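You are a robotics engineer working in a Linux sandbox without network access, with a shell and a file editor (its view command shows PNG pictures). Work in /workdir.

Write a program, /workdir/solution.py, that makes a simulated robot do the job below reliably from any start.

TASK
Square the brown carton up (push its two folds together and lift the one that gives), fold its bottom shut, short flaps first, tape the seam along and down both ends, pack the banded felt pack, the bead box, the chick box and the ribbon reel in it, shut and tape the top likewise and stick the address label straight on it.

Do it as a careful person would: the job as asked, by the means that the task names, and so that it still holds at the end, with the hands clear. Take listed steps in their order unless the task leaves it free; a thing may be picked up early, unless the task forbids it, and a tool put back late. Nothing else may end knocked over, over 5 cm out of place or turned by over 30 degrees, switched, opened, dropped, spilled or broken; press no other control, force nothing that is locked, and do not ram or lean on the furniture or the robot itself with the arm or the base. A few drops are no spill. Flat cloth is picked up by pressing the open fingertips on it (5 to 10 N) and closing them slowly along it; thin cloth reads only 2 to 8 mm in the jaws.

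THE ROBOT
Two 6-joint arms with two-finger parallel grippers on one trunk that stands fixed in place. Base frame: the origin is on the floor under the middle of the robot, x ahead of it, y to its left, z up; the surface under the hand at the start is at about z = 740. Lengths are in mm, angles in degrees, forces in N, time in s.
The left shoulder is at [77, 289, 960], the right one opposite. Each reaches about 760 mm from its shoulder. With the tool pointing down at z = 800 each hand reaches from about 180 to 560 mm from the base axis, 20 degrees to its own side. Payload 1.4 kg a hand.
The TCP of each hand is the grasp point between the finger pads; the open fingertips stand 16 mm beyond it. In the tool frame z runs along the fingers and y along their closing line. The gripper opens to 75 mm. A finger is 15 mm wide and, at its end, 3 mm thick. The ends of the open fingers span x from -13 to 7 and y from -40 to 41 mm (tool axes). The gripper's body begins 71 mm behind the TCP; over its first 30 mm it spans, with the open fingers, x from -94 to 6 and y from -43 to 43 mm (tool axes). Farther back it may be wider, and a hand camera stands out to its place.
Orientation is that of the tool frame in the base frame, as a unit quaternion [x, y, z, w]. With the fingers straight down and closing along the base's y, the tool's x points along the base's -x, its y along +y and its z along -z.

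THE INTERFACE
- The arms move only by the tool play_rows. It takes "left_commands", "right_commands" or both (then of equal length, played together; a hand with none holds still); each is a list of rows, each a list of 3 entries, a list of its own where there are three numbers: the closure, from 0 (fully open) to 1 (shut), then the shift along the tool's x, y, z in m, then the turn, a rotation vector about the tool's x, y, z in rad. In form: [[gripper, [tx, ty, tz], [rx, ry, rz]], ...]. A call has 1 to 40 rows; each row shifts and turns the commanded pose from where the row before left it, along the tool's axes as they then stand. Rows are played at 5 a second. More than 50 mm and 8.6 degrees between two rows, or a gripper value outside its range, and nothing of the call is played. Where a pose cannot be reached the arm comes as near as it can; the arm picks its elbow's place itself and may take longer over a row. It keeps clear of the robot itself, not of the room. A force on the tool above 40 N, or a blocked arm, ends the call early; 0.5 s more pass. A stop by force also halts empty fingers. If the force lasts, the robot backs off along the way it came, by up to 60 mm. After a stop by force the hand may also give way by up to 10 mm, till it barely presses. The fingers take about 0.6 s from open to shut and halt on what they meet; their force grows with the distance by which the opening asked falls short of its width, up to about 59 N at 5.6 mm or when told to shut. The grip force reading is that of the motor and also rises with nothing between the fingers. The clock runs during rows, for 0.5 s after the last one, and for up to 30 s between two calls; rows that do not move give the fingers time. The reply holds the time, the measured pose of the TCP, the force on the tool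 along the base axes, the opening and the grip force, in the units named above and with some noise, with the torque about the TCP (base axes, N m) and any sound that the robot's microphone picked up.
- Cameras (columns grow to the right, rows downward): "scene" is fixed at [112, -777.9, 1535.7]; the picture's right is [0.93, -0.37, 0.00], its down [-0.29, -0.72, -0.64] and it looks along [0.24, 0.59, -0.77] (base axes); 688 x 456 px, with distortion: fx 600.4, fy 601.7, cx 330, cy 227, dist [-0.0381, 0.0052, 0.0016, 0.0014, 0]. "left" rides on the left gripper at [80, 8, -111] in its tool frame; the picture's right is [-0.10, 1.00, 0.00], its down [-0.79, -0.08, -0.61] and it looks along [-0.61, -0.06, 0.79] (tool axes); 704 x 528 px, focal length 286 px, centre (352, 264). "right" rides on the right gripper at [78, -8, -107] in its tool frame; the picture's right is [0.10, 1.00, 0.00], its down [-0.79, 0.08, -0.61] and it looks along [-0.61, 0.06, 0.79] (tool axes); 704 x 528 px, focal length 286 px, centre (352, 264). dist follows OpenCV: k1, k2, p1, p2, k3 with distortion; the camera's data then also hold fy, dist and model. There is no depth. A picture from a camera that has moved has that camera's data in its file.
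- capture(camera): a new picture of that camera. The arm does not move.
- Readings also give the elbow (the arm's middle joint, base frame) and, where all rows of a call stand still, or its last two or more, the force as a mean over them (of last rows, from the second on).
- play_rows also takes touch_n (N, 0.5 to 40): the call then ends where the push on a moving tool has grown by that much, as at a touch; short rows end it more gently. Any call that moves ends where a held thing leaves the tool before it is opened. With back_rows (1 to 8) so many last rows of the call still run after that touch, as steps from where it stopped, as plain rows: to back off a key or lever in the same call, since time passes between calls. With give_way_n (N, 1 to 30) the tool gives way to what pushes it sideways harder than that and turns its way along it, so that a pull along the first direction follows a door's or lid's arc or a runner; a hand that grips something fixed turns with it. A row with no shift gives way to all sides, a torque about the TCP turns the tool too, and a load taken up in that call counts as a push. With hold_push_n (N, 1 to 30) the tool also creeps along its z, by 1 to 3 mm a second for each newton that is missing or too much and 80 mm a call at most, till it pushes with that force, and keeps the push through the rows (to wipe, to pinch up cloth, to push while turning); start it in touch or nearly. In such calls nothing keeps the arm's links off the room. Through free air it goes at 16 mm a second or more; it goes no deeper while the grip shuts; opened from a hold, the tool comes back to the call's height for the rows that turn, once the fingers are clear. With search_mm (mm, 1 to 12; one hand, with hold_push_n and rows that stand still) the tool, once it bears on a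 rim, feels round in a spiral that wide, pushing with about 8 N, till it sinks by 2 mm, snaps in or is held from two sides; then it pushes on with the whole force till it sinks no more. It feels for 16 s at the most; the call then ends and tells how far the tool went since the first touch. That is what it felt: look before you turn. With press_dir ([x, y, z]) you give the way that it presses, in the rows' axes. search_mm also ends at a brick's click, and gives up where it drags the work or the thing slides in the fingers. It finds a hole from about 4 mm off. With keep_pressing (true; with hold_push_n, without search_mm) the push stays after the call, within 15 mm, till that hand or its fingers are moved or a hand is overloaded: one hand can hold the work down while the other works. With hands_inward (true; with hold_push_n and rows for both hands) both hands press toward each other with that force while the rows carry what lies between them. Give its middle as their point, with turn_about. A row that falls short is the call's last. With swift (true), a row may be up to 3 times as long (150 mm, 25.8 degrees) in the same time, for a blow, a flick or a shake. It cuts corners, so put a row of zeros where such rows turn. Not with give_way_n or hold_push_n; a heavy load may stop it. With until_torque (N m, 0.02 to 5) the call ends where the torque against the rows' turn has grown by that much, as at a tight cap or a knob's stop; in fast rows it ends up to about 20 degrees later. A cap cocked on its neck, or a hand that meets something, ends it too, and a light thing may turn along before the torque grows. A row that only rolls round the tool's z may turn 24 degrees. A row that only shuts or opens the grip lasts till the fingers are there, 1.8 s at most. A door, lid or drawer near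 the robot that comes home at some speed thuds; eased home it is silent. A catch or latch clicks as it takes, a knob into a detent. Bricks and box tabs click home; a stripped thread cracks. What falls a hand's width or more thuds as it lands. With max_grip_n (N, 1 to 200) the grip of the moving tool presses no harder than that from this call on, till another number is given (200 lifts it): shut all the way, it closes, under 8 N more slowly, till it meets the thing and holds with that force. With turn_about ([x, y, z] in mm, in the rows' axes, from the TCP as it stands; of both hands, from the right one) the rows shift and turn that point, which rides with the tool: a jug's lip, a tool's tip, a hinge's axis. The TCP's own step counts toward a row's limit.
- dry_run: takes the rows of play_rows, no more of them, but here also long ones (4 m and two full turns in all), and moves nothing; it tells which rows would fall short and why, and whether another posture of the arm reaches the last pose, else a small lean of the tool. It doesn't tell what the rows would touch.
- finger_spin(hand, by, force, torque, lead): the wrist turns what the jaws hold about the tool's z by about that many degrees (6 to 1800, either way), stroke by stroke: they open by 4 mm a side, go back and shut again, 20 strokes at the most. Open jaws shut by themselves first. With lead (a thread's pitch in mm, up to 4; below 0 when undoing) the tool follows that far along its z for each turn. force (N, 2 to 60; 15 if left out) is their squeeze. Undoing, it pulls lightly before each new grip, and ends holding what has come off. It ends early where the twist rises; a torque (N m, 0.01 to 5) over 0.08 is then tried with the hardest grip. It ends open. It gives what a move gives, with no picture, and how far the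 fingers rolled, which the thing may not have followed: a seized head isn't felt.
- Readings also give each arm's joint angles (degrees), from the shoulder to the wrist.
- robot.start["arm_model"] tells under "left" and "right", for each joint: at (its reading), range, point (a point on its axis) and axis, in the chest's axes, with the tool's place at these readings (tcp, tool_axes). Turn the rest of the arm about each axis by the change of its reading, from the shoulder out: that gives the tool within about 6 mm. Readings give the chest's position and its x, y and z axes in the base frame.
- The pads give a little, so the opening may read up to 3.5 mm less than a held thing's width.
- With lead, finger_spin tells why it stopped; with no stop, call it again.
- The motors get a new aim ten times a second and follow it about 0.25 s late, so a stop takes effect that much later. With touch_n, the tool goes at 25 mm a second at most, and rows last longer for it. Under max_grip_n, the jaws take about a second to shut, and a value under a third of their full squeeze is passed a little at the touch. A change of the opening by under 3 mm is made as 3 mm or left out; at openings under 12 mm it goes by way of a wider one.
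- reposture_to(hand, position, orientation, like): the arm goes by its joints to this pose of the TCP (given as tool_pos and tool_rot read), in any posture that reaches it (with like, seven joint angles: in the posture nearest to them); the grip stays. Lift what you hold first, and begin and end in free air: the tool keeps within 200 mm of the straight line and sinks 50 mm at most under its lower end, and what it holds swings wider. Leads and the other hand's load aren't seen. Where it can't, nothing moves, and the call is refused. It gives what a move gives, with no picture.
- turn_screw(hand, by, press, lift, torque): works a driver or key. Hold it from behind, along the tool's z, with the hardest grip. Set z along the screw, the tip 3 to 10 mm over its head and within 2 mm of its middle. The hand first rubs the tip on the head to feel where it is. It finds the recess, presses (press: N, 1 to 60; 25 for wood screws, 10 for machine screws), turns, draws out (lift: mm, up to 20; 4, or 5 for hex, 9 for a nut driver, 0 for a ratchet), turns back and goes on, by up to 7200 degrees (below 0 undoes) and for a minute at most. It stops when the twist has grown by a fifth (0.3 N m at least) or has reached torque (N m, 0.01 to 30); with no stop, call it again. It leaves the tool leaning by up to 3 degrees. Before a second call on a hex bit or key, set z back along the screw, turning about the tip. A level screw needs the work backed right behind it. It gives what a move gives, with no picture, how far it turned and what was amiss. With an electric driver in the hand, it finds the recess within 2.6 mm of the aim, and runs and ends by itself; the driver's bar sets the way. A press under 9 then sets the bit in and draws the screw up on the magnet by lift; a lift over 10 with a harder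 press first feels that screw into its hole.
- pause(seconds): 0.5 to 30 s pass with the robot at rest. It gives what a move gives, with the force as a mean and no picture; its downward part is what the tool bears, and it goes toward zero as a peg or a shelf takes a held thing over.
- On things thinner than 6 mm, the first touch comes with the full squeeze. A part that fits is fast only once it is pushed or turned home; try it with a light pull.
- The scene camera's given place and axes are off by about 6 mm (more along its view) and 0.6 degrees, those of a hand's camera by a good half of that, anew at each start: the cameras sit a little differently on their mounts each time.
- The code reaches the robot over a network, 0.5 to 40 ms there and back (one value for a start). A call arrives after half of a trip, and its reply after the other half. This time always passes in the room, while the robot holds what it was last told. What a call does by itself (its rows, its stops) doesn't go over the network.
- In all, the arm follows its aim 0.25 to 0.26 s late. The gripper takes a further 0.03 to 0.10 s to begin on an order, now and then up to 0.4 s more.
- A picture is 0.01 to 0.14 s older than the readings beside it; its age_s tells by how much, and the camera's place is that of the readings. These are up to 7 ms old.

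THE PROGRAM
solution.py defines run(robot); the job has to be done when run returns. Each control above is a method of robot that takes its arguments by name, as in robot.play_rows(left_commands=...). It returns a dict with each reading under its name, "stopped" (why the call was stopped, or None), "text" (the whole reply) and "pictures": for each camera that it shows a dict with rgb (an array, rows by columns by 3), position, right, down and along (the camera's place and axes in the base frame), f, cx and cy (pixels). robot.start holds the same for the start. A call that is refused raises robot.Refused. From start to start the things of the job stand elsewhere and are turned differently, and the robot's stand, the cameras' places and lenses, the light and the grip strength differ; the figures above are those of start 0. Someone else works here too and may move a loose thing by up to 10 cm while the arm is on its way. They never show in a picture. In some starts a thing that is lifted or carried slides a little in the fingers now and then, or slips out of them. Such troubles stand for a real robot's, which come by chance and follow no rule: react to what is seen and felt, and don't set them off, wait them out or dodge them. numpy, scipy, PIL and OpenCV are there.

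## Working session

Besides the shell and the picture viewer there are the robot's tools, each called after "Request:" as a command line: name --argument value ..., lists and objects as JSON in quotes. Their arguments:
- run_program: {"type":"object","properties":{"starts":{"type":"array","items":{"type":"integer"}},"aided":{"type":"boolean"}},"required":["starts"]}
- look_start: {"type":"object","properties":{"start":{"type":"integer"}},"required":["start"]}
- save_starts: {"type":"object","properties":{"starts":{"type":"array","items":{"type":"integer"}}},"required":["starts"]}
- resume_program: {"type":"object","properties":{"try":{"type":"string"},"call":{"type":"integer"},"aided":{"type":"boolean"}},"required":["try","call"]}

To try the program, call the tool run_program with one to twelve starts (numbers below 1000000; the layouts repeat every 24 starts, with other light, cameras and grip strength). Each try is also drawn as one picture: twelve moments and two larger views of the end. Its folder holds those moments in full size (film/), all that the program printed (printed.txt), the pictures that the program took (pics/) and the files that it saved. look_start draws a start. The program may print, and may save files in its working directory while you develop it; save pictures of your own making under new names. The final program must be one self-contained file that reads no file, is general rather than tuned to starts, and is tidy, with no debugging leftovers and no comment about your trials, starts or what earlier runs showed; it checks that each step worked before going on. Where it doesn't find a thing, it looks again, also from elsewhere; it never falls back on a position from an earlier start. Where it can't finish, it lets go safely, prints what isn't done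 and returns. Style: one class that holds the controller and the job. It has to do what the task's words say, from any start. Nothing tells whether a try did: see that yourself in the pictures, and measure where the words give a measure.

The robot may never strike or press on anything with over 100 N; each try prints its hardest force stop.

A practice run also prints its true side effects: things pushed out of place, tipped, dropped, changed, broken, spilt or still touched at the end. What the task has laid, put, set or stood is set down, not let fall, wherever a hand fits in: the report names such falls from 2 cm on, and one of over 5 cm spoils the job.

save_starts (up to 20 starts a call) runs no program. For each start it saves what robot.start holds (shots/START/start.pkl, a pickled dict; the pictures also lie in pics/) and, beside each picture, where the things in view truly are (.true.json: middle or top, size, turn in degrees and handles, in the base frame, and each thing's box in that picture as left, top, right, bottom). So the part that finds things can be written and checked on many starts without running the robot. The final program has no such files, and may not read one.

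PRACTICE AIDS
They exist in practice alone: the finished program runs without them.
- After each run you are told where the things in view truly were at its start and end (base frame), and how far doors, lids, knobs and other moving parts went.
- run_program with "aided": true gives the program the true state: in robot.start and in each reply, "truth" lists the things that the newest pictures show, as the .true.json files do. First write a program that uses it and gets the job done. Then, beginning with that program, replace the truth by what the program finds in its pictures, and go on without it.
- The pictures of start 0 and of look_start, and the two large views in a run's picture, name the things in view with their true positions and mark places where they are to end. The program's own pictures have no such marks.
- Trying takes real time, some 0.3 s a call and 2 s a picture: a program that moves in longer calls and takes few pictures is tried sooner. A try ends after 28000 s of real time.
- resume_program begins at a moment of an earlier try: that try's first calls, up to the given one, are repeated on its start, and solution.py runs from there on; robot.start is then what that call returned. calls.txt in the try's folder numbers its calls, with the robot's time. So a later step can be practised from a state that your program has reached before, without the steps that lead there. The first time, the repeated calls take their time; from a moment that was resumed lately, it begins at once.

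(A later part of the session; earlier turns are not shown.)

```bash
cd /workdir && sed -i "s/,'stops so far ',/,/; /extra.pop('stops so far',0)/d" dev.py && python3 tg.py 119 71 352 362 left felt; python3 vw.py 119 71 352 357 369 372 2>&1 | tail -2; cat vw.py | head -20
```

```text
352 710 tip [22 -14 71] z [-0.05 -0.08 -1.00] y [0.02 1.00 -0.08] F [1 1 1] w 74.9 f 0.2 thing [0 0 0] -2 [111 53 26]  
353 711 tip [20 3 76] z [-0.03 -0.03 -1.00] y [0.00 1.00 -0.03] F [1 1 2] w 74.9 f 0.0 thing [0 0 0] -2 [111 53 26]  
354 712 tip [27 2 44] z [-0.00 -0.01 -1.00] y [-0.01 1.00 -0.01] F [0 1 -2] w 74.9 f 0.1 thing [0 0 0] -2 [111 53 26]  
355 713 tip [31 -5 11] z [0.00 -0.01 -1.00] y [-0.01 1.00 -0.01] F [1 1 -6] w 74.9 f 0.4 thing [0 0 -1] -2 [111 53 26]  
356 714 tip [32 2 7] z [0.02 0.00 -1.00] y [-0.01 1.00 0.00] F [-0 -0 -3] w 74.9 f 0.3 thing [-0 3 3] -2 [111 53 26]  
357 714 tip [32 2 7] z [0.02 0.00 -1.00] y [-0.01 1.00 0.00] F [-0 -0 -1] w 74.9 f 0.3 thing [-0 3 3] -2 [111 53 26]  
358 719 tip [25 2 -8] z [-0.01 -0.00 -1.00] y [-0.02 1.00 -0.00] F [0 1 6] w 19.8 f 10.1 thing [-8 -5 14] -1 [111 53 26]  
359 720 tip [25 2 -8] z [-0.01 -0.00 -1.00] y [-0.02 1.00 -0.00] F [0 1 6] w 74.9 f 0.0 thing [-8 -5 13] -1 [111 53 26]  
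360 722 tip [15 18 58] z [-0.04 -0.00 -1.00] y [-0.01 1.00 -0.00] F [0 0 10] w 74.9 f 0.1 thing [-8 -5 13] -1 [111 53 26]  
361 723 tip [6 20 42] z [-0.06 -0.02 -1.00] y [-0.01 1.00 -0.02] F [0 1 8] w 74.9 f 0.0 thing [-8 -5 13] -1 [111 53 26]  
362 724 tip [-3 20 27] z [-0.08 -0.03 -1.00] y [0.00 1.00 -0.03] F [1 1 8] w 74.9 f 0.1 thing [-8 -5 13] -1 [111 53 26]  
"vw.py RUN START call call ... : sheet of views with the present models drawn"
import sys; sys.path.insert(0,'/workdir')
from per import *
d=glob.glob('/workdir/runs/%03d_start%s'%(int(sys.argv[1]),sys.argv[2]))[0]; I=[]
for c in sys.argv[3:]:
    c,*names=c.split(':'); c=int(c)
    D=pickle.load(open(d+'/v%03d.pkl'%c,'rb')); k=min(int(os.path.basename(f)[:-3]) for f in glob.glob(d+'/state/*.pk') if int(os.path.basename(f)[:-3])>=c+bool(names)*2 or f==max(glob.glob(d+'/state/*.pk'),key=lambda f:int(os.path.basename(f)[:-3])))
    g=Dev(None,None,at=1); g.__dict__.update(pickle.load(open(d+'/state/%d.pk'%k,'rb'))); v=View(D['hand'],D['q'],D['pic'],g.white[D['hand']])
    M={n.replace('_',' '):g.model(n.replace('_',' ')) for n in names}; im=draw(g,v,M,{n:(m['guess'],) for n,m in M.items()}); cv2.putText(im,str(c),(5,25),0,.8,(0,255,255),2); I.append(im)
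sheet(I,min(len(I),3),scale=1 if len(I)<3 else .75)
```

View /workdir/v/o.png

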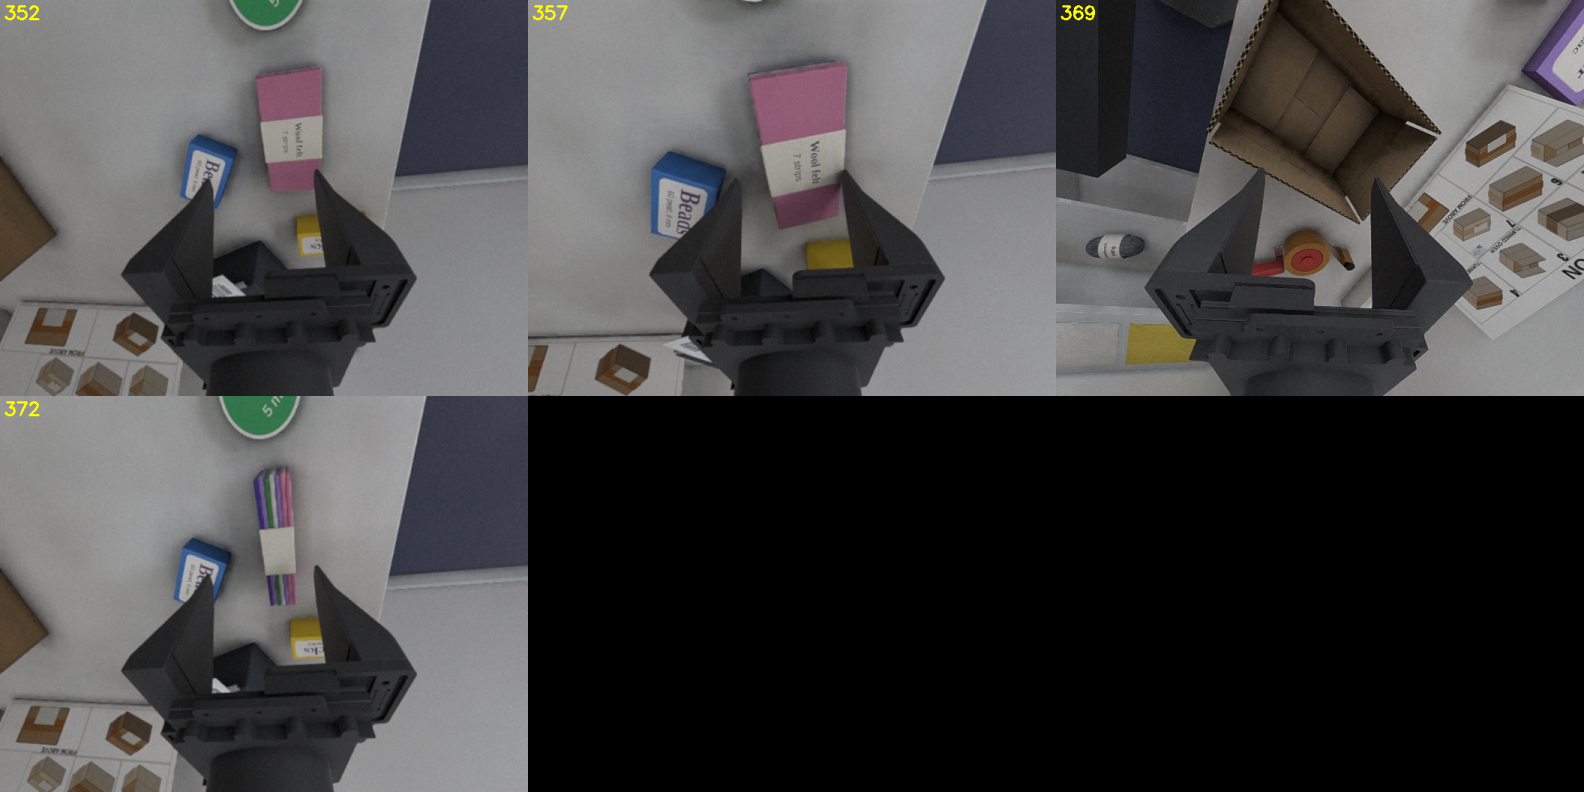

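```bash
cd /workdir && cat > tg2.py <<'E'
"tg2.py RUN : at each stays view, the tip relative to the believed place and the jaws' offset seen in the picture"
import sys,re; sys.path.insert(0,'/workdir')
from x3 import *
for d in sorted(glob.glob('/workdir/runs/%03d_start*'%int(sys.argv[1]))):
    k=int(d.split('start')[1])
    for l in open(d+'/log.txt'):
        m=re.match(r' *(\d+) +\S+ stays (\w+ \w+) True',l)
        if not m: continue
        c,name=int(m[1]),m[2]; D=pickle.load(open(d+'/v%03d.pkl'%c,'rb')); h=D['hand']; out=[]
        g=Dev(None,None,at=1); g.verbose=False
        for cc in(c-4,c-3,c-2,c):
            g.__dict__.update(load_state(int(sys.argv[1]),cc,k)); p,R=g.pose(h,None,TIP); e=R.T@(p-g.blocks[name][0]); out.append('%.0f'%e[1])
        v=View(h,D['q'],D['pic'],g.white[h]); model=g.model(name)
        sc,pl=Packer.best_fit(g,[v],{**model,'spread':A(8,8,3)},[0*Z],SLACK); p,R=g.pose(h,None,TIP)
        e=R.T@(p-bulk(name,pl)[name][0])
        print(k,c,h[0],name[:5],'believed y',*out,'| seen y %.1f x %.1f z %.1f'%(e[1],e[0],e[2]),'sc %.2f'%sc,'tilt %.0f'%np.degrees(np.arccos(-R[2,2])))
E
python3 tg2.py 119 | awk '{printf "%s%s",$0,(NR%2?"   ||   ":"\n")}' | sed 's/believed y//g' | cut -c1-170
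```

```text
51 58 l chick  -1 1 1 -2 | seen y -2.2 x -7.3 z -1.5 sc 0.97 tilt 0   ||   51 270 l felt   -1 0 -0 2 | seen y 4.0 x -10.8 z 1.1 sc 0.88 tilt 0
51 286 r felt   -1 2 2 -0 | seen y 0.7 x -8.7 z 1.1 sc 0.93 tilt 0   ||   51 308 l bead   2 1 1 1 | seen y 0.2 x -10.3 z 0.1 sc 0.51 tilt 24
51 347 l bead   0 -3 -4 0 | seen y 0.0 x -7.2 z 0.2 sc 0.85 tilt 12   ||   51 363 r bead   -0 1 1 -0 | seen y -0.4 x -7.7 z -0.2 sc 0.97 tilt 0
51 385 l chick  0 -1 -3 -1 | seen y 0.4 x -8.6 z -5.0 sc 0.97 tilt 0   ||   51 401 r chick  -2 1 1 1 | seen y 0.8 x -8.7 z -5.4 sc 0.96 tilt 0
51 422 r ribbo  -1 1 1 2 | seen y 4.1 x -0.8 z 4.1 sc 0.80 tilt 0   ||   56 58 l ribbo  -0 -0 0 0 | seen y -0.4 x -2.7 z 2.3 sc 0.87 tilt 0
56 73 l chick  -0 0 1 -2 | seen y -3.3 x -7.8 z -3.4 sc 0.97 tilt 0   ||   56 418 l felt   3 2 4 2 | seen y 3.8 x -3.1 z 3.3 sc 0.93 tilt 0
56 434 r felt   1 1 3 2 | seen y 2.1 x -8.9 z -1.4 sc 0.88 tilt 0   ||   56 456 l bead   2 1 1 -0 | seen y 0.3 x -1.8 z 1.3 sc 0.95 tilt 0
56 472 r bead   3 1 0 0 | seen y 0.9 x -8.2 z -0.8 sc 0.96 tilt 0   ||   56 493 r chick  3 5 5 -2 | seen y -0.6 x -6.3 z 1.3 sc 0.84 tilt 7
56 508 r chick  -1 2 3 1 | seen y -0.3 x -7.0 z -3.2 sc 0.97 tilt 0   ||   56 530 l ribbo  0 1 5 6 | seen y 6.7 x -2.3 z 6.5 sc 0.83 tilt 1
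56 546 r ribbo  1 3 4 2 | seen y 1.5 x 0.2 z 5.7 sc 0.81 tilt 0   ||   58 46 r bead   -1 0 1 -0 | seen y 0.2 x -7.1 z 3.4 sc 0.57 tilt 20
58 62 l chick  -1 0 2 1 | seen y 1.1 x -6.7 z -2.5 sc 0.92 tilt 12   ||   58 78 r ribbo  1 -4 -2 1 | seen y 1.3 x -3.0 z 3.6 sc 0.64 tilt 0
63 57 r chick  1 0 2 -1 | seen y -0.6 x -9.4 z -4.3 sc 0.87 tilt 20   ||   63 73 l chick  -1 -2 -1 -1 | seen y 0.6 x -8.5 z -5.1 sc 0.96 tilt 1
63 89 r bead   1 -1 -1 -1 | seen y -1.2 x -9.3 z -1.8 sc 0.97 tilt 0   ||   63 104 r bead   -0 3 2 -0 | seen y 0.1 x -8.4 z -3.0 sc 0.97 tilt 0
63 119 r bead   -1 1 1 0 | seen y 1.1 x -8.1 z -4.5 sc 0.96 tilt 1   ||   64 57 r bead   0 1 1 1 | seen y 1.2 x -9.2 z -2.2 sc 0.96 tilt 0
64 270 l felt   -1 4 3 1 | seen y 0.8 x -8.3 z 0.4 sc 0.90 tilt 12   ||   64 286 r felt   0 0 1 1 | seen y 1.6 x -10.4 z 3.6 sc 0.93 tilt 0
64 307 r bead   0 1 1 -1 | seen y -0.4 x -9.3 z 0.4 sc 0.97 tilt 0   ||   64 340 l chick  -5 -1 -1 1 | seen y 1.6 x -10.0 z -4.7 sc 0.97 tilt 8
64 356 r chick  -0 3 1 1 | seen y 1.6 x -8.1 z -5.1 sc 0.96 tilt 0   ||   64 378 l ribbo  -1 -1 -1 -0 | seen y 0.9 x -1.5 z 0.5 sc 0.84 tilt 0
64 394 r ribbo  -2 -1 1 0 | seen y 1.1 x -0.6 z 6.2 sc 0.70 tilt 1   ||   66 66 l felt   0 1 0 -0 | seen y -1.3 x -10.0 z 3.2 sc 0.95 tilt 4
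67 240 l felt   1 1 0 -2 | seen y -4.7 x -6.9 z 2.4 sc 0.95 tilt 1   ||   67 256 r felt   0 -0 1 1 | seen y 1.4 x -8.1 z 1.4 sc 0.88 tilt 0
67 277 r bead   2 1 1 -1 | seen y -0.1 x -6.3 z 0.4 sc 0.97 tilt 0   ||   67 299 l chick  -0 -1 -1 -1 | seen y -4.1 x -6.3 z -1.5 sc 0.97 tilt 1
67 346 r chick  -1 0 1 -0 | seen y 1.6 x -7.9 z -3.9 sc 0.96 tilt 12   ||   67 361 r chick  -1 2 -0 0 | seen y -0.0 x -10.3 z -5.3 sc 0.97 tilt 0
67 383 l ribbo  -1 -1 -2 -2 | seen y -2.4 x 0.1 z 4.1 sc 0.85 tilt 0   ||   67 399 r ribbo  -2 1 1 -0 | seen y 0.5 x -1.6 z 2.7 sc 0.72 tilt 0
68 78 r bead   8 4 -1 0 | seen y 2.5 x -10.4 z -2.6 sc 0.96 tilt 20   ||   68 94 l chick  -3 -3 -1 0 | seen y 1.0 x -8.0 z -4.2 sc 0.97 tilt 0
68 295 l felt   2 -4 -5 0 | seen y 1.9 x -9.0 z 2.0 sc 0.90 tilt 0   ||   68 311 r felt   -1 1 1 0 | seen y 2.1 x -11.2 z 4.4 sc 0.92 tilt 0
68 332 r bead   1 1 1 -1 | seen y -0.1 x -8.9 z -0.1 sc 0.97 tilt 0   ||   68 354 l chick  -2 -0 -0 0 | seen y -0.5 x -8.1 z -3.5 sc 0.97 tilt 0
68 370 r chick  1 0 1 1 | seen y 2.8 x -9.2 z -4.8 sc 0.97 tilt 0   ||   68 391 r ribbo  1 -0 0 1 | seen y 2.2 x -2.6 z 2.2 sc 0.89 tilt 0
69 79 l chick  -3 -1 1 1 | seen y 2.5 x -6.4 z -3.5 sc 0.97 tilt 0   ||   69 282 r felt   0 1 1 -1 | seen y -0.2 x -8.1 z -0.4 sc 0.90 tilt 0
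69 303 r bead   2 2 -0 0 | seen y 0.3 x -9.5 z 0.8 sc 0.82 tilt 24   ||   69 318 r bead   -2 3 3 -1 | seen y -1.3 x -8.1 z 0.1 sc 0.97 tilt 0
69 340 l chick  -4 1 -0 0 | seen y -1.1 x -9.2 z -3.5 sc 0.97 tilt 0   ||   69 356 r chick  -1 0 -0 0 | seen y 0.2 x -7.7 z -5.8 sc 0.97 tilt 0
69 378 l ribbo  -0 -0 -2 -1 | seen y -0.8 x -2.1 z 2.8 sc 0.84 tilt 0   ||   69 394 r ribbo  2 2 2 0 | seen y 3.0 x -0.1 z 2.3 sc 0.74 tilt 0
70 57 r felt   4 0 1 -0 | seen y 1.3 x -10.2 z 11.9 sc 0.89 tilt 24   ||   70 73 l bead   -1 -1 0 0 | seen y 0.2 x -8.5 z -0.7 sc 0.96 tilt 4
70 88 l ribbo  -1 1 1 -1 | seen y -0.7 x -3.3 z 0.5 sc 0.78 tilt 1   ||   70 289 r felt   -1 1 2 0 | seen y -0.1 x -8.4 z 2.0 sc 0.93 tilt 0
70 311 l bead   -3 0 1 1 | seen y 0.2 x -9.4 z 0.4 sc 0.96 tilt 12   ||   70 327 r bead   -2 1 2 -1 | seen y -1.8 x -8.1 z 1.5 sc 0.96 tilt 1
70 349 l chick  0 -2 -2 -1 | seen y -0.7 x -7.7 z -4.7 sc 0.97 tilt 0   ||   70 365 r chick  -0 -1 1 -1 | seen y -1.8 x -9.7 z -4.5 sc 0.97 tilt 0
70 387 l ribbo  1 -1 -1 1 | seen y 0.0 x -3.4 z 6.3 sc 0.69 tilt 4   ||   70 403 r ribbo  -2 1 0 1 | seen y -0.1 x 1.5 z 3.8 sc 0.77 tilt 1
71 57 r bead   1 1 1 -1 | seen y -1.1 x -6.1 z -0.7 sc 0.97 tilt 0   ||   71 73 l chick  -0 -1 -1 0 | seen y 1.4 x -7.5 z -4.3 sc 0.97 tilt 0
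71 357 l felt   -8 -7 -14 -7 | seen y -10.2 x -15.4 z -5.4 sc 0.89 tilt 1   ||   72 58 l chick  -2 -2 -1 1 | seen y 1.0 x -7.6 z -3.8 sc 0.96 tilt 4
72 259 l felt   -0 -2 -1 0 | seen y 0.8 x -5.9 z 1.1 sc 0.91 tilt 12   ||   72 275 r felt   1 0 0 -1 | seen y -1.0 x -8.2 z 1.0 sc 0.95 tilt 0
72 296 r bead   0 0 0 -0 | seen y -0.6 x -11.8 z 0.7 sc 0.96 tilt 16   ||   72 311 r bead   -1 1 2 0 | seen y 0.7 x -8.8 z -3.6 sc 0.97 tilt 1
72 333 l chick  -1 -1 0 0 | seen y -0.9 x -5.7 z -4.4 sc 0.97 tilt 0   ||   72 349 r chick  0 0 1 0 | seen y -0.1 x -8.9 z -5.7 sc 0.97 tilt 0
72 371 l ribbo  2 -1 0 0 | seen y 0.1 x -1.2 z 3.9 sc 0.95 tilt 28   ||   72 387 r ribbo  -0 -3 -2 -1 | seen y 0.2 x -1.8 z 3.4 sc 0.82 tilt 0
```

```bash
cd /workdir && python3 - <<'E'
from ed import *
cut(35,"    def stays(self, name, hand):","    def find_opened",'''    def stays(self, name, hand, q):
        """Whether a thing shows between the open jaws as it should at these joint angles, now that they are about to shut."""
        model, error, (planned, tool) = self.model(name), self.error, self.pose(hand, q)
        score, place = self.best_fit([self.view(hand)], {**model, "spread": vec(8, 8, 3)}, [0 * Z], SLACK)
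        (origin, axes), (old_origin, old_axes) = on_table(place), on_table(model["guess"])
        miss = tool.T @ (self.pose(hand)[0] - origin - axes @ old_axes.T @ (planned - old_origin))
        self.error = error
        return score > FAIR_MATCH - 0.1 and np.linalg.norm(miss[:2] / vec(14, 9)) < 1

''')
sub(80,"""        self.follow({hand: way}, [1], mm=15)
        self.settle(hand, way["q"][2])
        if self.attempt < 3 and not self.stays(name, hand):""","""        self.settle(hand, way["q"][1], mm=15)
        self.settle(hand, way["q"][2])
        if self.attempt < 3 and not self.stays(name, hand, way["q"][2]):""")
sub(70,'self.stays("gun", "right")','self.stays("gun", "right", way["q"][1])')
sub('dev.py',"def stays(s,name,hand):","def stays(s,name,hand,q):","r=super().stays(name,hand); s.say('stays',name,r,f1(s.push(hand,TIP)))","r=super().stays(name,hand,q); s.say('stays',name,r,f1(s.pose(hand,q)[1].T@(s.pose(hand)[0]-s.pose(hand,q)[0])))")
E
grep -B8 -A8 "isn't where" runs/119_start64/log.txt | cut -c1-170; cat src/60_fold.py
```

```text
435 798.1 BOX [421 -104 790] az142  bbf:90 btf:1 ltf:48 rbf:90 rtf:51 rw:90
435 798.1 == step 15 fold the top's short flaps cpu 6
438 802.8    fit carton 2 x1 1.00 [437 -107 0 -1 52 51 2 1 90 90 90 90] d [-1 1 0]
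450 841.3    fit carton 2 x1 0.93 [440 -105 0 -2 90 90 1 -2 90 90 90 90] d [3 3 0]
450 841.3 BOX [422 -105 790] az142  bbf:90 btf:1 ltf:89 rbf:90 rtf:92 rw:90
450 841.3 == step 16 crease the top's short flaps cpu 4
453 846.2    fit carton 2 x1 0.79 [443 -90 -10 1 90 90 0 2 90 90 90 90] d [3 14 -10]
453 846.2    fit carton 2 x1 0.70 [444 -76 -12 -1 90 90 6 2 90 90 90 90] d [4 29 -12]
Trouble while trying to fold the top's long flaps: the carton isn't where it was.
459 853.8    fit carton 2 x1 0.94 [444 -77 -13 -2 90 90 -1 1 90 90 90 90] d [4 28 -13]
459 853.8 BOX [430 -75 790] az128  bbf:90 btf:-2 ltf:89 rbf:90 rtf:92 rw:90
462 860.4    fit carton 1 x1 0.99 [446 -77 0 -1 90 90 -2 2 90 90 90 90] d [1 1 0]
471 872.1    fit carton 2 x1 0.94 [443 -100 -0 -2 90 90 -1 -1 90 90 90 90] d [-2 0 -0]
471 872.1 BOX [426 -98 790] az142  bbf:90 btf:-2 ftf:1 ltf:89 rbf:90 rtf:92 rw:90
474 876.9    fit carton 2 x1 0.87 [443 -93 -2 -4 90 90 -4 -3 90 90 90 90] d [0 6 -2]
Trouble while trying to fold the top's long flaps: the carton isn't where it was.
480 884.1    fit carton 2 x1 0.96 [455 -79 -3 -0 90 90 -3 3 90 90 90 90] d [13 20 -3]
480 884.1 BOX [441 -76 790] az139  bbf:90 btf:-1 fbf:90 ftf:1 ltf:89 rtf:92 rw:90
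483 891.0    fit carton 2 x1 0.97 [457 -78 0 -0 90 90 -3 2 90 90 90 90] d [2 1 0]
504 928.7    fit carton 2 x1 0.96 [452 -76 1 -1 90 90 46 50 90 90 90 90] d [-3 3 1]
504 928.7 BOX [437 -77 790] az139  bbf:90 btf:44 fbf:90 ftf:48 ltf:89 rtf:92 rw:90
504 928.7 == step 17 fold the top's long flaps cpu 11
507 937.4    fit gun 1 x1 0.97 [646 -538 37] d [-1 -1 -0]
511 940.6    fit gun 1 x1 0.94 [645 -537 38] d [-1 1 1]

    # ------------------------------------------------------------------ folding the flaps

    def approach_flaps(self, what, knots, opening, touching=True):
        """Bring both hands to the start of ways whose knots a function gives for each of them."""
        self.bring(self.work, WORK_AZIMUTH)
        return self.approach("carton", lambda: self.plan_both(what, {
            hand: dict(knots=knots(hand), point=TIP, opening=opening, touching=touching) for hand in SIDE}))

    def see_flaps(self, upper):
        self.expect(self.box, upper, self.bends[5:], self.bends[0])
        return self.locate("carton")

    def fold_short(self):
        """Both hands hook the short flaps and draw them in against each other, so that the carton stays put.

        A skew carton is pushed near its sharp corners, which squares it as the flaps go in.
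        """
        steps = ((-12, 0, 45), (-12, 0, 0), (0, 1, 0), (12, 2, 0), (28, 4, 0), (45, 4.5, 0), (62, 4.5, 0),
                 (80, 4.5, 0), (94, 4.5, 0), (70, 1, 0), (42, 0, 0), (38, 0, 30))

        def knots(hand):
            blocks = self.surroundings("carton") + open_carton(self.box, {"far": -3, "near": -3})
            return [hook_knot(self.box, hand, deg, 55, force, blocks, 30, 0.9 * self.bends[0], rise) for deg, force, rise in steps]

        ways = self.approach_flaps("fold the short flaps", knots, 30)
        self.track(ways, range(1, 9), gain=0.5, most=9)
        self.call("pause", seconds=2)
        self.follow(ways, range(9, len(steps)), mm=15)
        self.see_flaps((48, 48, 0, 0))

    def crease_short(self):
        """Each hand pinches a short flap far down toward its wall, so that it stays level when it springs back."""
        wide, narrow = 66, 26
        steps = ((-52, 0), (-25, 0.5), (0, 3), (14, 4.5), (26, 4.5), (40, 4.5))

        def knots(hand):
            blocks = self.surroundings("carton") + open_carton(self.box, {"far": 0, "near": 0})[2:]
            return [pinch_knot(self.box, hand, (narrow - CARD) / 2, *step, blocks) for step in steps]

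        ways = self.approach_flaps("crease the short flaps", knots, wide, touching=False)
        trim = self.track(ways, range(1, 5))
        trim = self.track(ways, [5, 5], trim, opening=narrow)
        short = max(self.pose(hand, point=TIP)[0][2] - self.pose(hand, way["q"][5], TIP)[0][2] for hand, way in ways.items())
        self.call("pause", seconds=22)
        self.track(ways, [4], trim, opening=wide)
        self.follow(ways, [2, 1, 0], mm=15)
        if short > 15:
            raise Trouble("a short flap didn't go down")
        self.see_flaps((90, 90, 0, 0))

    def fold_long(self):
        """Both hands push the long flaps down, in step lest the carton slide, and hold them till they have taken a set.

        A flap that has been folded is too weak to push against: then the other is folded alone, with a hand at the wall.
        """
        steps = ((-22, 57), (-6, 57), (5, 57), (13, 57), (21, 57), (30, 56), (40, 55), (50, 55), (62, 54), (75, 53), (88, 50))
        rests = dict(zip(SIDE, self.bends[3:5] * (self.bends[3:5] > 12)))
        down = [(deg, radius, np.clip((deg - min(rests.values())) / 19, 0, 1) * FLAP_TORQUE / radius) for deg, radius in steps]

        def knots(hand):
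            name, others = {"left": "far", "right": "near"}[hand], self.surroundings("carton")
            if rests[hand] > rests[OTHER[hand]]:
                blocks = others + open_carton(self.box, {name: 0})
                pushes = [(20, 0), (3, 0), *[(0, force * cos(deg)) for deg, _, force in down[2:]], (5, 0), (15, 0), (25, 0)]
                return [press_knot(*on_flap(self.box, name, 0, -9, off=CARD / 2 + gap), force, blocks) for gap, force in pushes]
            return [fold_knot(self.box, name, deg, radius, force, 0.6 if any(rests.values()) else 0.25,
                              others + open_carton(self.box, dict(zip(FLAPS, (90, 90, max(deg, 0), max(deg, 0))))))
                    for deg, radius, force in down + [(62, 57, 0), (35, 61, 0), (10, 70, 0)]]

        ways = self.approach_flaps("fold the long flaps", knots, 0)
        self.track(ways, range(8, 11), self.track(ways, range(1, 8), within=4.5))
        self.call("pause", seconds=15)
        self.follow(ways, range(11, 14), mm=15)
        self.see_flaps((90, 90, 47, 47))
```

```bash
cd /workdir && sed -i 's/^ATTEMPTS = 5/ATTEMPTS = 6/' src/10_geometry.py && cp drv_all.py solution.py && cat /tmp/m1.py; (python3 /tmp/m1.py 15 10 > /tmp/o1 2>&1 &) ; python3 /tmp/m1.py 18 23 > /tmp/o2 2>&1; sleep 15; cat /tmp/o1 /tmp/o2 | cut -c1-200
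```

```text
import sys; sys.path.insert(0,'/workdir')
from x3 import *
import dev
for k in map(int,sys.argv[1:]):
    g=Blind(k); L=[]; g.say=lambda *a:L.append(a); acts=[]
    def wrap(n,info):
        f=getattr(g,n)
        def w(*a): 
            r=f(*a); acts.append(info(*a)); return r
        setattr(g,n,w)
    wrap('move_thing',lambda n,p:n.split()[0]+f0(g.places[n])); wrap('note',lambda n,p:'flat'+f0(p) if n=='flat carton' else '')
    t=time.time()
    try: go(g); r='OK'
    except Exception as e: r='FAIL after step %s: %s %s'%(L[-1][1] if L else None,e,[f.name for f in traceback.extract_tb(e.__traceback__)][2:7])
    print(k,r,'W',g.work,' '.join(a for a in acts if a),'t %.0f cpu %.0f'%(g.reading['t'],time.time()-t))
Trouble while trying to square the carton up: the carton stays flat.
Trouble while trying to square the carton up: the carton stays flat.
Trouble while trying to square the carton up: the carton stays flat.
Trouble while trying to square the carton up: the carton stays flat.
Trouble while trying to square the carton up: the carton stays flat.
Trouble while trying to square the carton up: the carton stays flat.
15 FAIL after step 1: 6 attempts to square the carton up have failed ['achieve'] W [ 425. -100.] flat[510 -320 -101] chick[365 40 0] chick[485 190 0] bead[365 25 0] bead[575 160 -90] flat[410 -140 -90
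Trouble while trying to square the carton up: the carton stays flat.
Trouble while trying to square the carton up: the carton stays flat.
Trouble while trying to square the carton up: the carton stays flat.
Trouble while trying to square the carton up: the carton stays flat.
Trouble while trying to square the carton up: the carton stays flat.
Trouble while trying to square the carton up: the carton stays flat.
10 FAIL after step 1: 6 attempts to square the carton up have failed ['achieve'] W [ 415. -145.] flat[372 -269 -97] bead[380 145 -90] chick[485 175 -90] ribbon[260 -5 30] flat[350 -240 -90] t 302 cpu 
Trouble while trying to square the carton up: the carton stays flat.
Trouble while trying to square the carton up: the carton stays flat.
Trouble while trying to square the carton up: the carton stays flat.
Trouble while trying to square the carton up: the carton stays flat.
Trouble while trying to square the carton up: the carton stays flat.
Trouble while trying to square the carton up: the carton stays flat.
18 FAIL after step 1: 6 attempts to square the carton up have failed ['achieve'] W [ 425. -100.] flat[373 -201 -84] felt[455 250 0] flat[350 -140 -90] t 243 cpu 16
Trouble while trying to square the carton up: the carton stays flat.
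Trouble while trying to square the carton up: the carton stays flat.
Trouble while trying to square the carton up: the carton stays flat.
Trouble while trying to square the carton up: the carton stays flat.
Trouble while trying to square the carton up: the carton stays flat.
Trouble while trying to square the carton up: the carton stays flat.
23 FAIL after step 1: 6 attempts to square the carton up have failed ['achieve'] W [ 425. -100.] flat[570 -205 -120] bead[440 85 -30] chick[545 220 -90] flat[410 -140 -96] t 279 cpu 16
```

```bash
cd /workdir && python3 - <<'E'
from ed import *
sub('dev.py',"    def glance(s,name,hands)","""    def squaring(s,*a):
        W=super().squaring(*a)
        return {h:{**w,'aims':w['q']} for h,w in W.items()} if isinstance(s.robot,Mock) and len(a[1])>10 else W
    def glance(s,name,hands)""")
sub(38,"np.arange(-590, 380, 15)","np.arange(-680, 380, 15)")
E
cat > /tmp/a1.py <<'E'
import sys; sys.path.insert(0,'/workdir')
from x3 import *
g=Blind(10); go(g,0,2); g.choose_work(WORK); self=g
print({n:f0(p) for n,p in g.places.items()})
for x in (350,370,390,410):
  for y in (-240,-215,-190,-165):
    goal=A(x,y,-90)
    steps = [(2, 0, 0, 14, 0), (2, 18, 1, 0, 0), (30, 6, 0, 0, 0), (80, 4, 0, 0, 0), (105, 4, 0, 0, SLIDE)]
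    ways, zones = self.squaring(on_table(goal), steps, dict.fromkeys(SIDE, 0)), self.flat_zones(goal)
    fixed = self.surroundings("table", "carton", *GOODS)
    print(x,y,'%.1f'%g.awkwardness(goal),'margin',f0([margin(w["aims"]).min() for w in ways.values()]),'clear',f0([self.clearance(hand, way["q"], fixed, way["opening"]).min() for hand, way in ways.items()]),'gaps',f0([self.gap(["feeder"], zones),self.gap(["gun"], zones),self.gap(["feeder"], [patch(goal, SLIDE - 195, 0, 124)])]),f0([self.gap(["feeder"],[z]) for z in zones]))
E
python3 /tmp/a1.py 2>&1 | tail -17
```

```text
{'flat carton': '[372 -269 -97]', 'gun': '[515 -693 8]', 'feeder': '[513 14 -89]', 'ribbon reel': '[362 38 4]', 'felt pack': '[252 110 2]', 'bead box': '[513 -123 206]', 'chick box': '[389 -80 249]'}
350 -240 22.4 margin [43 11] clear [-6 12] gaps [11 65 64] [118 112 105 98 91 84 87 144 61 11]
350 -215 23.8 margin [49 16] clear [-11 25] gaps [3 68 39] [116 105 94 82 71 59 69 119 44 3]
350 -190 27.2 margin [53 20] clear [-11 45] gaps [-4 70 14] [113 98 82 66 50 34 56 94 28 -4]
350 -165 53.1 margin [51 25] clear [-12 48] gaps [-9 73 -11] [111 91 71 50 30 9 52 69 13 -9]
370 -240 27.6 margin [36 8] clear [-17 12] gaps [14 66 64] [118 111 105 98 91 84 77 144 61 14]
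370 -215 30.0 margin [44 14] clear [-22 25] gaps [7 68 39] [115 104 93 82 70 59 55 119 44 7]
370 -190 33.6 margin [50 19] clear [-22 45] gaps [-0 70 14] [113 97 82 66 50 34 38 94 28 -0]
370 -165 59.6 margin [50 23] clear [-22 67] gaps [-7 73 -11] [110 90 70 50 29 9 32 69 12 -7]
390 -240 27.2 margin [29 6] clear [-17 12] gaps [9 66 64] [118 111 104 97 91 84 66 144 61 9]
390 -215 31.0 margin [37 11] clear [-22 25] gaps [5 68 39] [115 104 92 81 70 59 46 119 45 5]
390 -190 33.7 margin [44 16] clear [-22 45] gaps [-0 71 14] [113 97 81 65 50 34 23 94 29 -0]
390 -165 57.5 margin [49 21] clear [-22 67] gaps [-5 73 -11] [110 90 70 49 29 9 12 69 13 -5]
410 -240 34.9 margin [21 3] clear [-19 12] gaps [4 66 64] [117 110 103 97 90 84 55 144 61 4]
410 -215 38.1 margin [30 9] clear [-23 25] gaps [-1 68 39] [115 103 92 81 70 59 35 119 45 -1]
410 -190 50.9 margin [37 14] clear [-30 45] gaps [-6 71 14] [112 96 80 65 49 34 20 94 28 -6]
410 -165 75.5 margin [43 19] clear [-30 67] gaps [-10 73 -11] [110 89 69 49 29 9 -5 69 12 -10]
```

```bash
cd /workdir && cat > /tmp/a1.py <<'E'
import sys; sys.path.insert(0,'/workdir')
from x3 import *
g=Dev(None,None,at=(119,136,58))
g.forget(*GOODS,'feeder')
goal=standing(PACKING[:2], PACKING[2] - 90, HALF_HEIGHT + 5)
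for az in (30,50,65,80,95,110,125):
  print('az',az)
  for x in (330,370,420,470,520,560):
    row=[]
    for y in range(-260,40,50):
        box=lying((x,y),az,CROSSWISE); s=''
        for h in SIDE:
            w=g.plan_stand(h,box,goal,(FLAP,2),CROSSWISE); s+=h[0]+'%-3.0f'%w['cost'] if w else '.   '
        row.append(s)
    print('  x',x,' | '.join(row))
E
time python3 /tmp/a1.py
```

```text
az 30
  x 330 .   r55  | .   r58  | .   r64  | .   r69  | .   r74  | .   r81 
  x 370 .   r44  | .   r47  | .   r51  | .   r56  | .   r60  | .   r66 
  x 420 .   r34  | .   r38  | .   r41  | .   r45  | .   r49  | .   r54 
  x 470 .   r27  | .   r30  | .   r34  | .   r37  | .   r42  | .   r48 
  x 520 .   r22  | .   r25  | .   r28  | .   r32  | .   r37  | .   r44 
  x 560 .   r19  | .   r22  | .   r25  | .   r29  | .   r35  | .   r42 
az 50
  x 330 .   r61  | .   r50  | .   r51  | .   r51  | .   r55  | .   r62 
  x 370 .   r41  | .   r39  | .   r39  | .   r40  | .   r41  | .   r42 
  x 420 .   r30  | .   r30  | .   r31  | .   r32  | .   r33  | .   r35 
  x 470 .   r23  | .   r24  | .   r24  | .   r25  | .   r27  | .   r29 
  x 520 .   r19  | .   r19  | .   r20  | .   r21  | .   r22  | .   r25 
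  x 560 .   r16  | .   r16  | .   r17  | .   r18  | .   r20  | .   r22 
az 65
  x 330 .   .    | .   .    | .   r74  | .   r52  | .   r67  | .   r125
  x 370 .   r52  | .   r42  | .   r36  | .   r35  | .   r34  | .   r34 
  x 420 .   r29  | .   r29  | .   r28  | .   r27  | .   r26  | .   r26 
  x 470 .   r23  | .   r22  | .   r22  | .   r22  | .   r21  | .   r22 
  x 520 .   r19  | .   r19  | .   r18  | .   r18  | .   r18  | .   r18 
  x 560 .   r17  | .   r16  | .   r16  | .   r16  | .   r16  | .   r16 
az 80
  x 330 .   .    | .   .    | .   r70  | .   r47  | .   r42  | .   r45 
  x 370 .   r55  | .   r43  | .   r38  | .   r33  | .   r34  | .   r33 
  x 420 .   r27  | .   r28  | .   r27  | .   r25  | .   r24  | .   r23 
  x 470 .   r22  | .   r22  | .   r22  | .   r21  | .   r20  | .   r19 
  x 520 .   r18  | .   r19  | .   r18  | .   r18  | .   r17  | .   r16 
  x 560 .   r16  | .   r16  | .   r16  | .   r16  | .   r15  | .   r15 
az 95
  x 330 .   .    | .   .    | .   r76  | .   r42  | .   r35  | .   r32 
  x 370 .   .    | .   r48  | .   r35  | .   r31  | .   r28  | .   r27 
  x 420 .   r28  | .   r25  | .   r24  | .   r25  | .   r23  | .   r22 
  x 470 .   r22  | .   r21  | .   r21  | .   r20  | .   r20  | .   r19 
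  x 520 .   r18  | .   r17  | .   r17  | .   r17  | .   r17  | .   r16 
  x 560 .   r15  | .   r15  | .   r15  | .   r15  | .   r15  | .   r15 
az 110
  x 330 .   .    | .   .    | .   .    | .   r41  | .   r31  | .   r29 
  x 370 .   .    | .   r61  | .   r35  | .   r28  | .   r25  | .   r25 
  x 420 .   r31  | .   r28  | .   r24  | .   r22  | .   r22  | .   r21 
  x 470 .   r24  | .   r23  | .   r21  | .   r19  | .   r18  | .   r18 
  x 520 .   r20  | .   r20  | .   r17  | .   r16  | .   r15  | .   r15 
  x 560 .   r18  | .   r18  | .   r15  | .   r14  | .   r13  | .   r13 
az 125
  x 330 .   .    | .   .    | .   .    | .   r43  | .   r29  | .   r25 
  x 370 .   .    | .   .    | .   r41  | .   r29  | .   r24  | .   r22 
  x 420 .   r32  | .   r30  | .   r26  | .   r24  | .   r21  | .   r19 
  x 470 .   r24  | .   r23  | .   r22  | .   r21  | .   r19  | .   r16 
  x 520 .   r20  | .   r19  | .   r18  | .   r18  | .   r16  | .   r14 
  x 560 .   r17  | .   r17  | .   r17  | .   r16  | .   r15  | .   r12 
real	0m13.583s
user	0m13.122s
sys	0m0.648s
```

```bash
cd /workdir && python3 - <<'E'
from ed import *
cut(50,"    def nudge(self, place):","    def bring(",'''    def prod(self, spot, out, poses):
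        """Push the carton with one hand at a spot of its outside, so that it goes through the poses that a function gives."""
        knots = []
        for share, gap in ((0, 25), (0, 4), (0.5, 0), (1, 0), (1, 25)):
            centre, axes = poses(share)
            blocks = self.surroundings("carton") + placed(panels(0, self.bends[1:5], self.bends[5:]), centre, axes)
            knots.append(press_knot(centre + axes @ (spot + gap * out), axes @ out, 1.5 * (gap == 0), blocks))
        self.follow(self.approach("carton", lambda: self.best_hand(
            lambda hand: self.plan(hand, knots, TIP, 0, PARKED, touching=True))), range(1, 5))
        self.expect(poses(1), self.bends[1:5], self.bends[5:], self.bends[0])
        self.locate("carton")

    def nudge(self, place):
        """Push the standing carton toward a place by the middle of the wall that faces away from it."""
        centre, axes = self.box
        way = axes.T @ vec(*place - centre[:2], 0)
        out = min((X, -X, Y, -Y), key=lambda out: out @ way)
        self.prod(out * OUTSIDE, out, lambda share: (centre + share * axes @ out * (out @ way), axes))

    def veer(self):
        """Push the lying carton's far left flap, so that its near end turns to the left, where the hand has more room."""
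        centre, axes = self.box
        arm = 95 * axes[:, 2]
        self.prod(vec(-OUTSIDE[0], 0, 95), -X, lambda share: (centre - arm + turn(Z, -22 * share) @ arm, turn(Z, -22 * share) @ axes))

''')
sub(50,'''        twist = turn(Z, -90 * (size is CROSSWISE))
''','''        if self.cramped and size is OUTSIDE:
            self.veer()
        twist = turn(Z, -90 * (size is CROSSWISE))
''')
E
cat > solution.py <<'E'
import sys; sys.path.insert(0,'/workdir')
from x3 import *
@guarded
def run(robot):
    g=Dev(robot,None,at=(119,136,58)); loud(g); go(g,3,5)
E
./fk.sh 12 | cut -c1-200
```

```text
   right cost 3.2 margin 20 z [0.05 -0.44 -0.90] [0.05 -0.44 -0.90] x [-0.38 -0.84 0.38] [-0.38 -0.84 0.38] steps [0 0 0 0]
   left cost 9.0 margin 15 z [0.11 -0.62 -0.78] [0.11 -0.62 -0.78] x [-0.91 -0.38 0.17] [-0.91 -0.38 0.17] steps []
   right cost 4.8 margin 12 z [0.22 0.00 -0.97] [0.22 0.00 -0.97] x [-0.48 -0.87 -0.11] [-0.48 -0.87 -0.11] steps []
   left cost 16.6 margin 38 z [0.05 -0.97 -0.24] [0.67 -0.54 -0.50] x [0.90 0.14 -0.41] [-0.39 0.31 -0.87] steps [0 0 0 19 19 19 19 19 0 0]
   left cost 5.0 margin 20 z [0.11 -0.62 -0.78] [0.11 -0.62 -0.78] x [-0.99 0.02 -0.15] [-0.99 0.02 -0.15] steps []
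   right cost 2.2 margin 11 z [0.25 0.36 -0.90] [0.25 0.36 -0.90] x [-0.86 -0.34 -0.38] [-0.86 -0.34 -0.38] steps []
160 319.0 == step 3 stand it bottom up cpu 5
   left cost 4.0 margin 32 z [0.17 -0.58 -0.80] [0.08 -0.51 -0.86] x [0.73 0.62 -0.29] [0.70 0.64 -0.31] steps [8 0 0 0 0 0 0 0 0 0 0]
   right cost 5.9 margin 15 z [0.31 0.39 -0.87] [0.22 0.27 -0.94] x [-0.55 -0.67 -0.50] [-0.59 -0.73 -0.34] steps [10 0 0 0 0 8 8 0 0 8 8]
   left cost 4.7 margin 23 z [0.11 -0.62 -0.78] [0.11 -0.62 -0.78] x [-0.93 0.22 -0.31] [-0.93 0.22 -0.31] steps []
   right cost 1.9 margin 12 z [0.25 0.36 -0.90] [0.25 0.36 -0.90] x [-0.86 -0.34 -0.38] [-0.86 -0.34 -0.38] steps []
174 338.5 == step 4 fold the bottom's short flaps cpu 4
```

Request:
resume_program --try "119_start58" --call 136 --aided true

```text
start 58: the program ran to its end; ended at 377 s after 71 calls; force stops 0; side effects: post carton right bottom is still touched; picture: runs/123_start58/film.png
truly, at the start (base frame, mm): brown carton middle [374.0, -277.0, 742.0], turned -98.0 degrees; banded felt pack middle [258.0, 103.0, 753.0], turned -178.0 degrees; brown carton inside top [333.0, -271.0, 818.0], turned -98.0 degrees; bead box middle [517.0, -132.0, 754.0], turned 26.0 degrees; chick box middle [393.0, -88.0, 757.0], turned -112.0 degrees; ribbon reel middle [366.0, 30.0, 752.0], turned -42.0 degrees; address label middle [488.0, 5.0, 815.0], turned -90.0 degrees; brown carton back wall middle [354.0, -425.0, 751.0], turned to 178.0 degrees (shut 90.0, open 0.0); brown carton back bottom flap middle [269.0, -414.0, 751.0], turned to 0.0 degrees (shut 90.0, open 0.0); brown carton left wall middle [379.0, -242.0, 748.0], turned to 2.0 degrees (shut 90.0, open 0.0); brown carton front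 bottom flap middle [289.0, -265.0, 742.0], turned to 0.0 degrees (shut 90.0, open 0.0); brown carton right wall middle [350.0, -460.0, 744.0], turned to 2.0 degrees (shut 90.0, open 0.0); brown carton back top flap middle [440.0, -437.0, 751.0], turned to 0.0 degrees (shut 90.0, open 0.0); brown carton left bottom flap middle [297.0, -231.0, 748.0], turned to 0.0 degrees (shut 90.0, open 0.0); brown carton right bottom flap middle [268.0, -449.0, 744.0], turned to -0.0 degrees (shut 90.0, open 0.0); brown carton front top flap middle [460.0, -288.0, 742.0], turned to 0.0 degrees (shut 90.0, open 0.0)
truly, at the end (base frame, mm): brown carton middle [209.0, -519.0, 742.0], turned -168.0 degrees; banded felt pack middle [258.0, 103.0, 753.0], turned -178.0 degrees; bead box middle [380.0, 141.0, 754.0], turned 90.0 degrees; chick box middle [486.0, 168.0, 757.0], turned -90.0 degrees; address label middle [488.0, 5.0, 815.0], turned -90.0 degrees; brown carton back wall middle [134.0, -534.0, 874.0], turned to 120.8 degrees (shut 90.0, open 0.0); brown carton back bottom flap middle [116.0, -450.0, 874.0], turned to 0.0 degrees (shut 90.0, open 0.0); brown carton back top flap middle [152.0, -619.0, 875.0], turned to -0.4 degrees (shut 90.0, open 0.0); brown carton right wall middle [62.0, -549.0, 807.0], turned to 59.2 degrees (shut 90.0, open 0.0); brown carton right bottom flap middle [45.0, -469.0, 807.0], turned to -0.1 degrees (shut 90.0, open 0.0); brown carton right top flap middle [79.0, -630.0, 807.0], turned to -0.1 degrees (shut 90.0, open 0.0); brown carton left wall middle [281.0, -504.0, 809.0], turned to 59.2 degrees (shut 90.0, open 0.0); brown carton left bottom flap middle [264.0, -423.0, 809.0], turned to 0.3 degrees (shut 90.0, open 0.0); brown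 carton left top flap middle [297.0, -584.0, 809.0], turned to 1.5 degrees (shut 90.0, open 0.0); brown carton front bottom flap middle [191.0, -434.0, 742.0], turned to 0.6 degrees (shut 90.0, open 0.0); brown carton front top flap middle [227.0, -603.0, 742.0], turned to 0.1 degrees (shut 90.0, open 0.0)
truly, parts that move: brown carton back wall turns from 90 (shut) to 0 (open) degrees: 178 at the start, 45 to 178 on the way, 120.8 at the end; brown carton back bottom flap turns from 90 (shut) to 0 (open) degrees: 0 at the start, 0 to 0 on the way, 0 at the end; brown carton left wall turns from 90 (shut) to 0 (open) degrees: 2 at the start, 2 to 135 on the way, 59.2 at the end; brown carton front bottom flap turns from 90 (shut) to 0 (open) degrees: 0 at the start, 0 to 0.6 on the way, 0.6 at the end; brown carton right wall turns from 90 (shut) to 0 (open) degrees: 2 at the start, 2 to 135 on the way, 59.2 at the end; brown carton back top flap turns from 90 (shut) to 0 (open) degrees: 0 at the start, -0.4 to 0.5 on the way, -0.4 at the end; brown carton left bottom flap turns from 90 (shut) to 0 (open) degrees: 0 at the start, 0 to 0.4 on the way, 0.3 at the end; brown carton right bottom flap turns from 90 (shut) to 0 (open) degrees: -0 at the start, -0.1 to -0 on the way, -0.1 at the end
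```

```bash
cd /workdir && grep -v "cost" runs/123*/log.txt | cut -c1-180
```

```text
Trouble while trying to stand it bottom up: the hands find no way to the carton.
144 275.1    fit carton 2 x1 0.93 [351 -317 -0 2 -0 -1 -0 2 -0 -0 0 -3] d [-0 -0 -0]
144 275.1 BOX [348 -321 819] az87 x[-0.05 -1.00 -0.00]z[1.00 -0.05 -0.00] rw:93
          skew -87
147 284.3    fit carton 1 x1 0.99 [350 -317 1 3 -0 1 -0 0 -0 -0 0 -3] d [-1 -0 1]
151 299.0    fit carton 2 x1 0.26 [325 -357 -9 15 -1 -1 -1 6 -0 -0 -7 5] d [-17 -5 -9]
151 299.0    fit carton 2 x11 0.96 [274 -433 -11 -23 -0 3 -0 2 -0 -1 -1 3] d [-69 -81 -11]
151 299.0 BOX [271 -435 813] az53 x[-0.60 -0.80 -0.00]z[0.80 -0.60 -0.00] ltf:1 rw:68
          skew 90
Trouble while trying to stand it bottom up: the hands find no way to the carton.
159 307.6    fit carton 2 x1 0.95 [275 -432 1 -23 -2 5 -0 3 0 -2 -4 1] d [1 1 1]
159 307.6 BOX [271 -435 813] az53 x[-0.60 -0.80 -0.00]z[0.80 -0.60 -0.00] ltf:1 rw:68
          skew 90
162 316.9    fit carton 1 x1 0.98 [273 -432 -1 -22 -2 2 -0 3 0 -1 -4 1] d [-2 0 -1]
166 326.8    fit carton 2 x1 0.95 [249 -471 4 -24 1 3 -0 3 -0 0 -4 0] d [-0 -14 4]
166 326.8 BOX [246 -473 812] az36 x[-0.81 -0.59 -0.00]z[0.59 -0.81 0.00] rw:66
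          skew -90
Trouble while trying to stand it bottom up: the hands find no way to the carton.
174 332.7    fit carton 2 x1 0.95 [248 -473 -0 -23 3 3 -0 3 -0 -0 -4 -1] d [-1 -1 -0]
174 332.7 BOX [246 -473 812] az36 x[-0.81 -0.59 -0.00]z[0.59 -0.81 0.00] rw:66
          skew -90
177 342.0    fit carton 1 x1 0.99 [247 -471 0 -23 3 2 0 1 -0 -0 -4 -1] d [-1 2 0]
180 350.6    fit carton 1 x1 0.94 [218 -500 8 -34 3 3 -0 3 -0 1 -4 -0] d [2 -11 8]
180 350.6 BOX [210 -503 809] az22 x[-0.93 -0.38 -0.00]z[0.38 -0.93 0.00] ltf:2 rw:60
          skew -90
Trouble while trying to stand it bottom up: the hands find no way to the carton.
187 355.5    fit carton 1 x1 0.93 [218 -500 0 -33 3 3 -0 3 -0 2 -4 2] d [-0 -0 0]
187 355.5 BOX [210 -503 809] az22 x[-0.93 -0.38 -0.00]z[0.38 -0.93 0.00] ltf:2 rw:60
          skew -90
190 359.5    fit carton 1 x1 0.91 [214 -500 1 -30 3 3 0 3 -0 -1 -4 2] d [-4 1 1]
193 366.6    fit carton 1 x1 0.92 [179 -524 12 -34 3 -13 -0 3 -0 3 -4 4] d [-3 -16 12]
193 366.6    fit carton 1 x1 0.91 [177 -525 -10 -33 3 -13 0 4 -0 3 -4 4] d [-40 -24 -10]
193 366.6 BOX [171 -527 808] az12 x[-0.98 -0.20 0.00]z[0.20 -0.98 0.00] rw:59
          skew -90
Trouble while trying to stand it bottom up: the hands find no way to the carton.
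200 371.9    fit carton 1 x1 0.90 [179 -525 -0 -35 3 -13 0 2 -0 3 -4 3] d [1 -1 -0]
200 371.9 BOX [171 -526 808] az12 x[-0.98 -0.20 -0.00]z[0.20 -0.98 0.00] ltf:2 rw:59
          skew -90
Trouble while trying to stand it bottom up: the hands find no way to the carton.
207 376.9    fit carton 1 x1 0.90 [181 -524 0 -34 3 -13 1 2 -0 3 -4 4] d [1 1 0]
207 376.9    fit carton 1 x11 0.86 [176 -526 0 -33 3 -13 1 4 -0 0 -4 1] d [-3 -1 0]
207 376.9 BOX [172 -526 808] az12 x[-0.98 -0.20 -0.00]z[0.20 -0.98 0.00] ltf:2 rw:59
          skew -90
FAIL Stuck('6 attempts to stand it bottom up have failed') [('achieve', 2316)]
```

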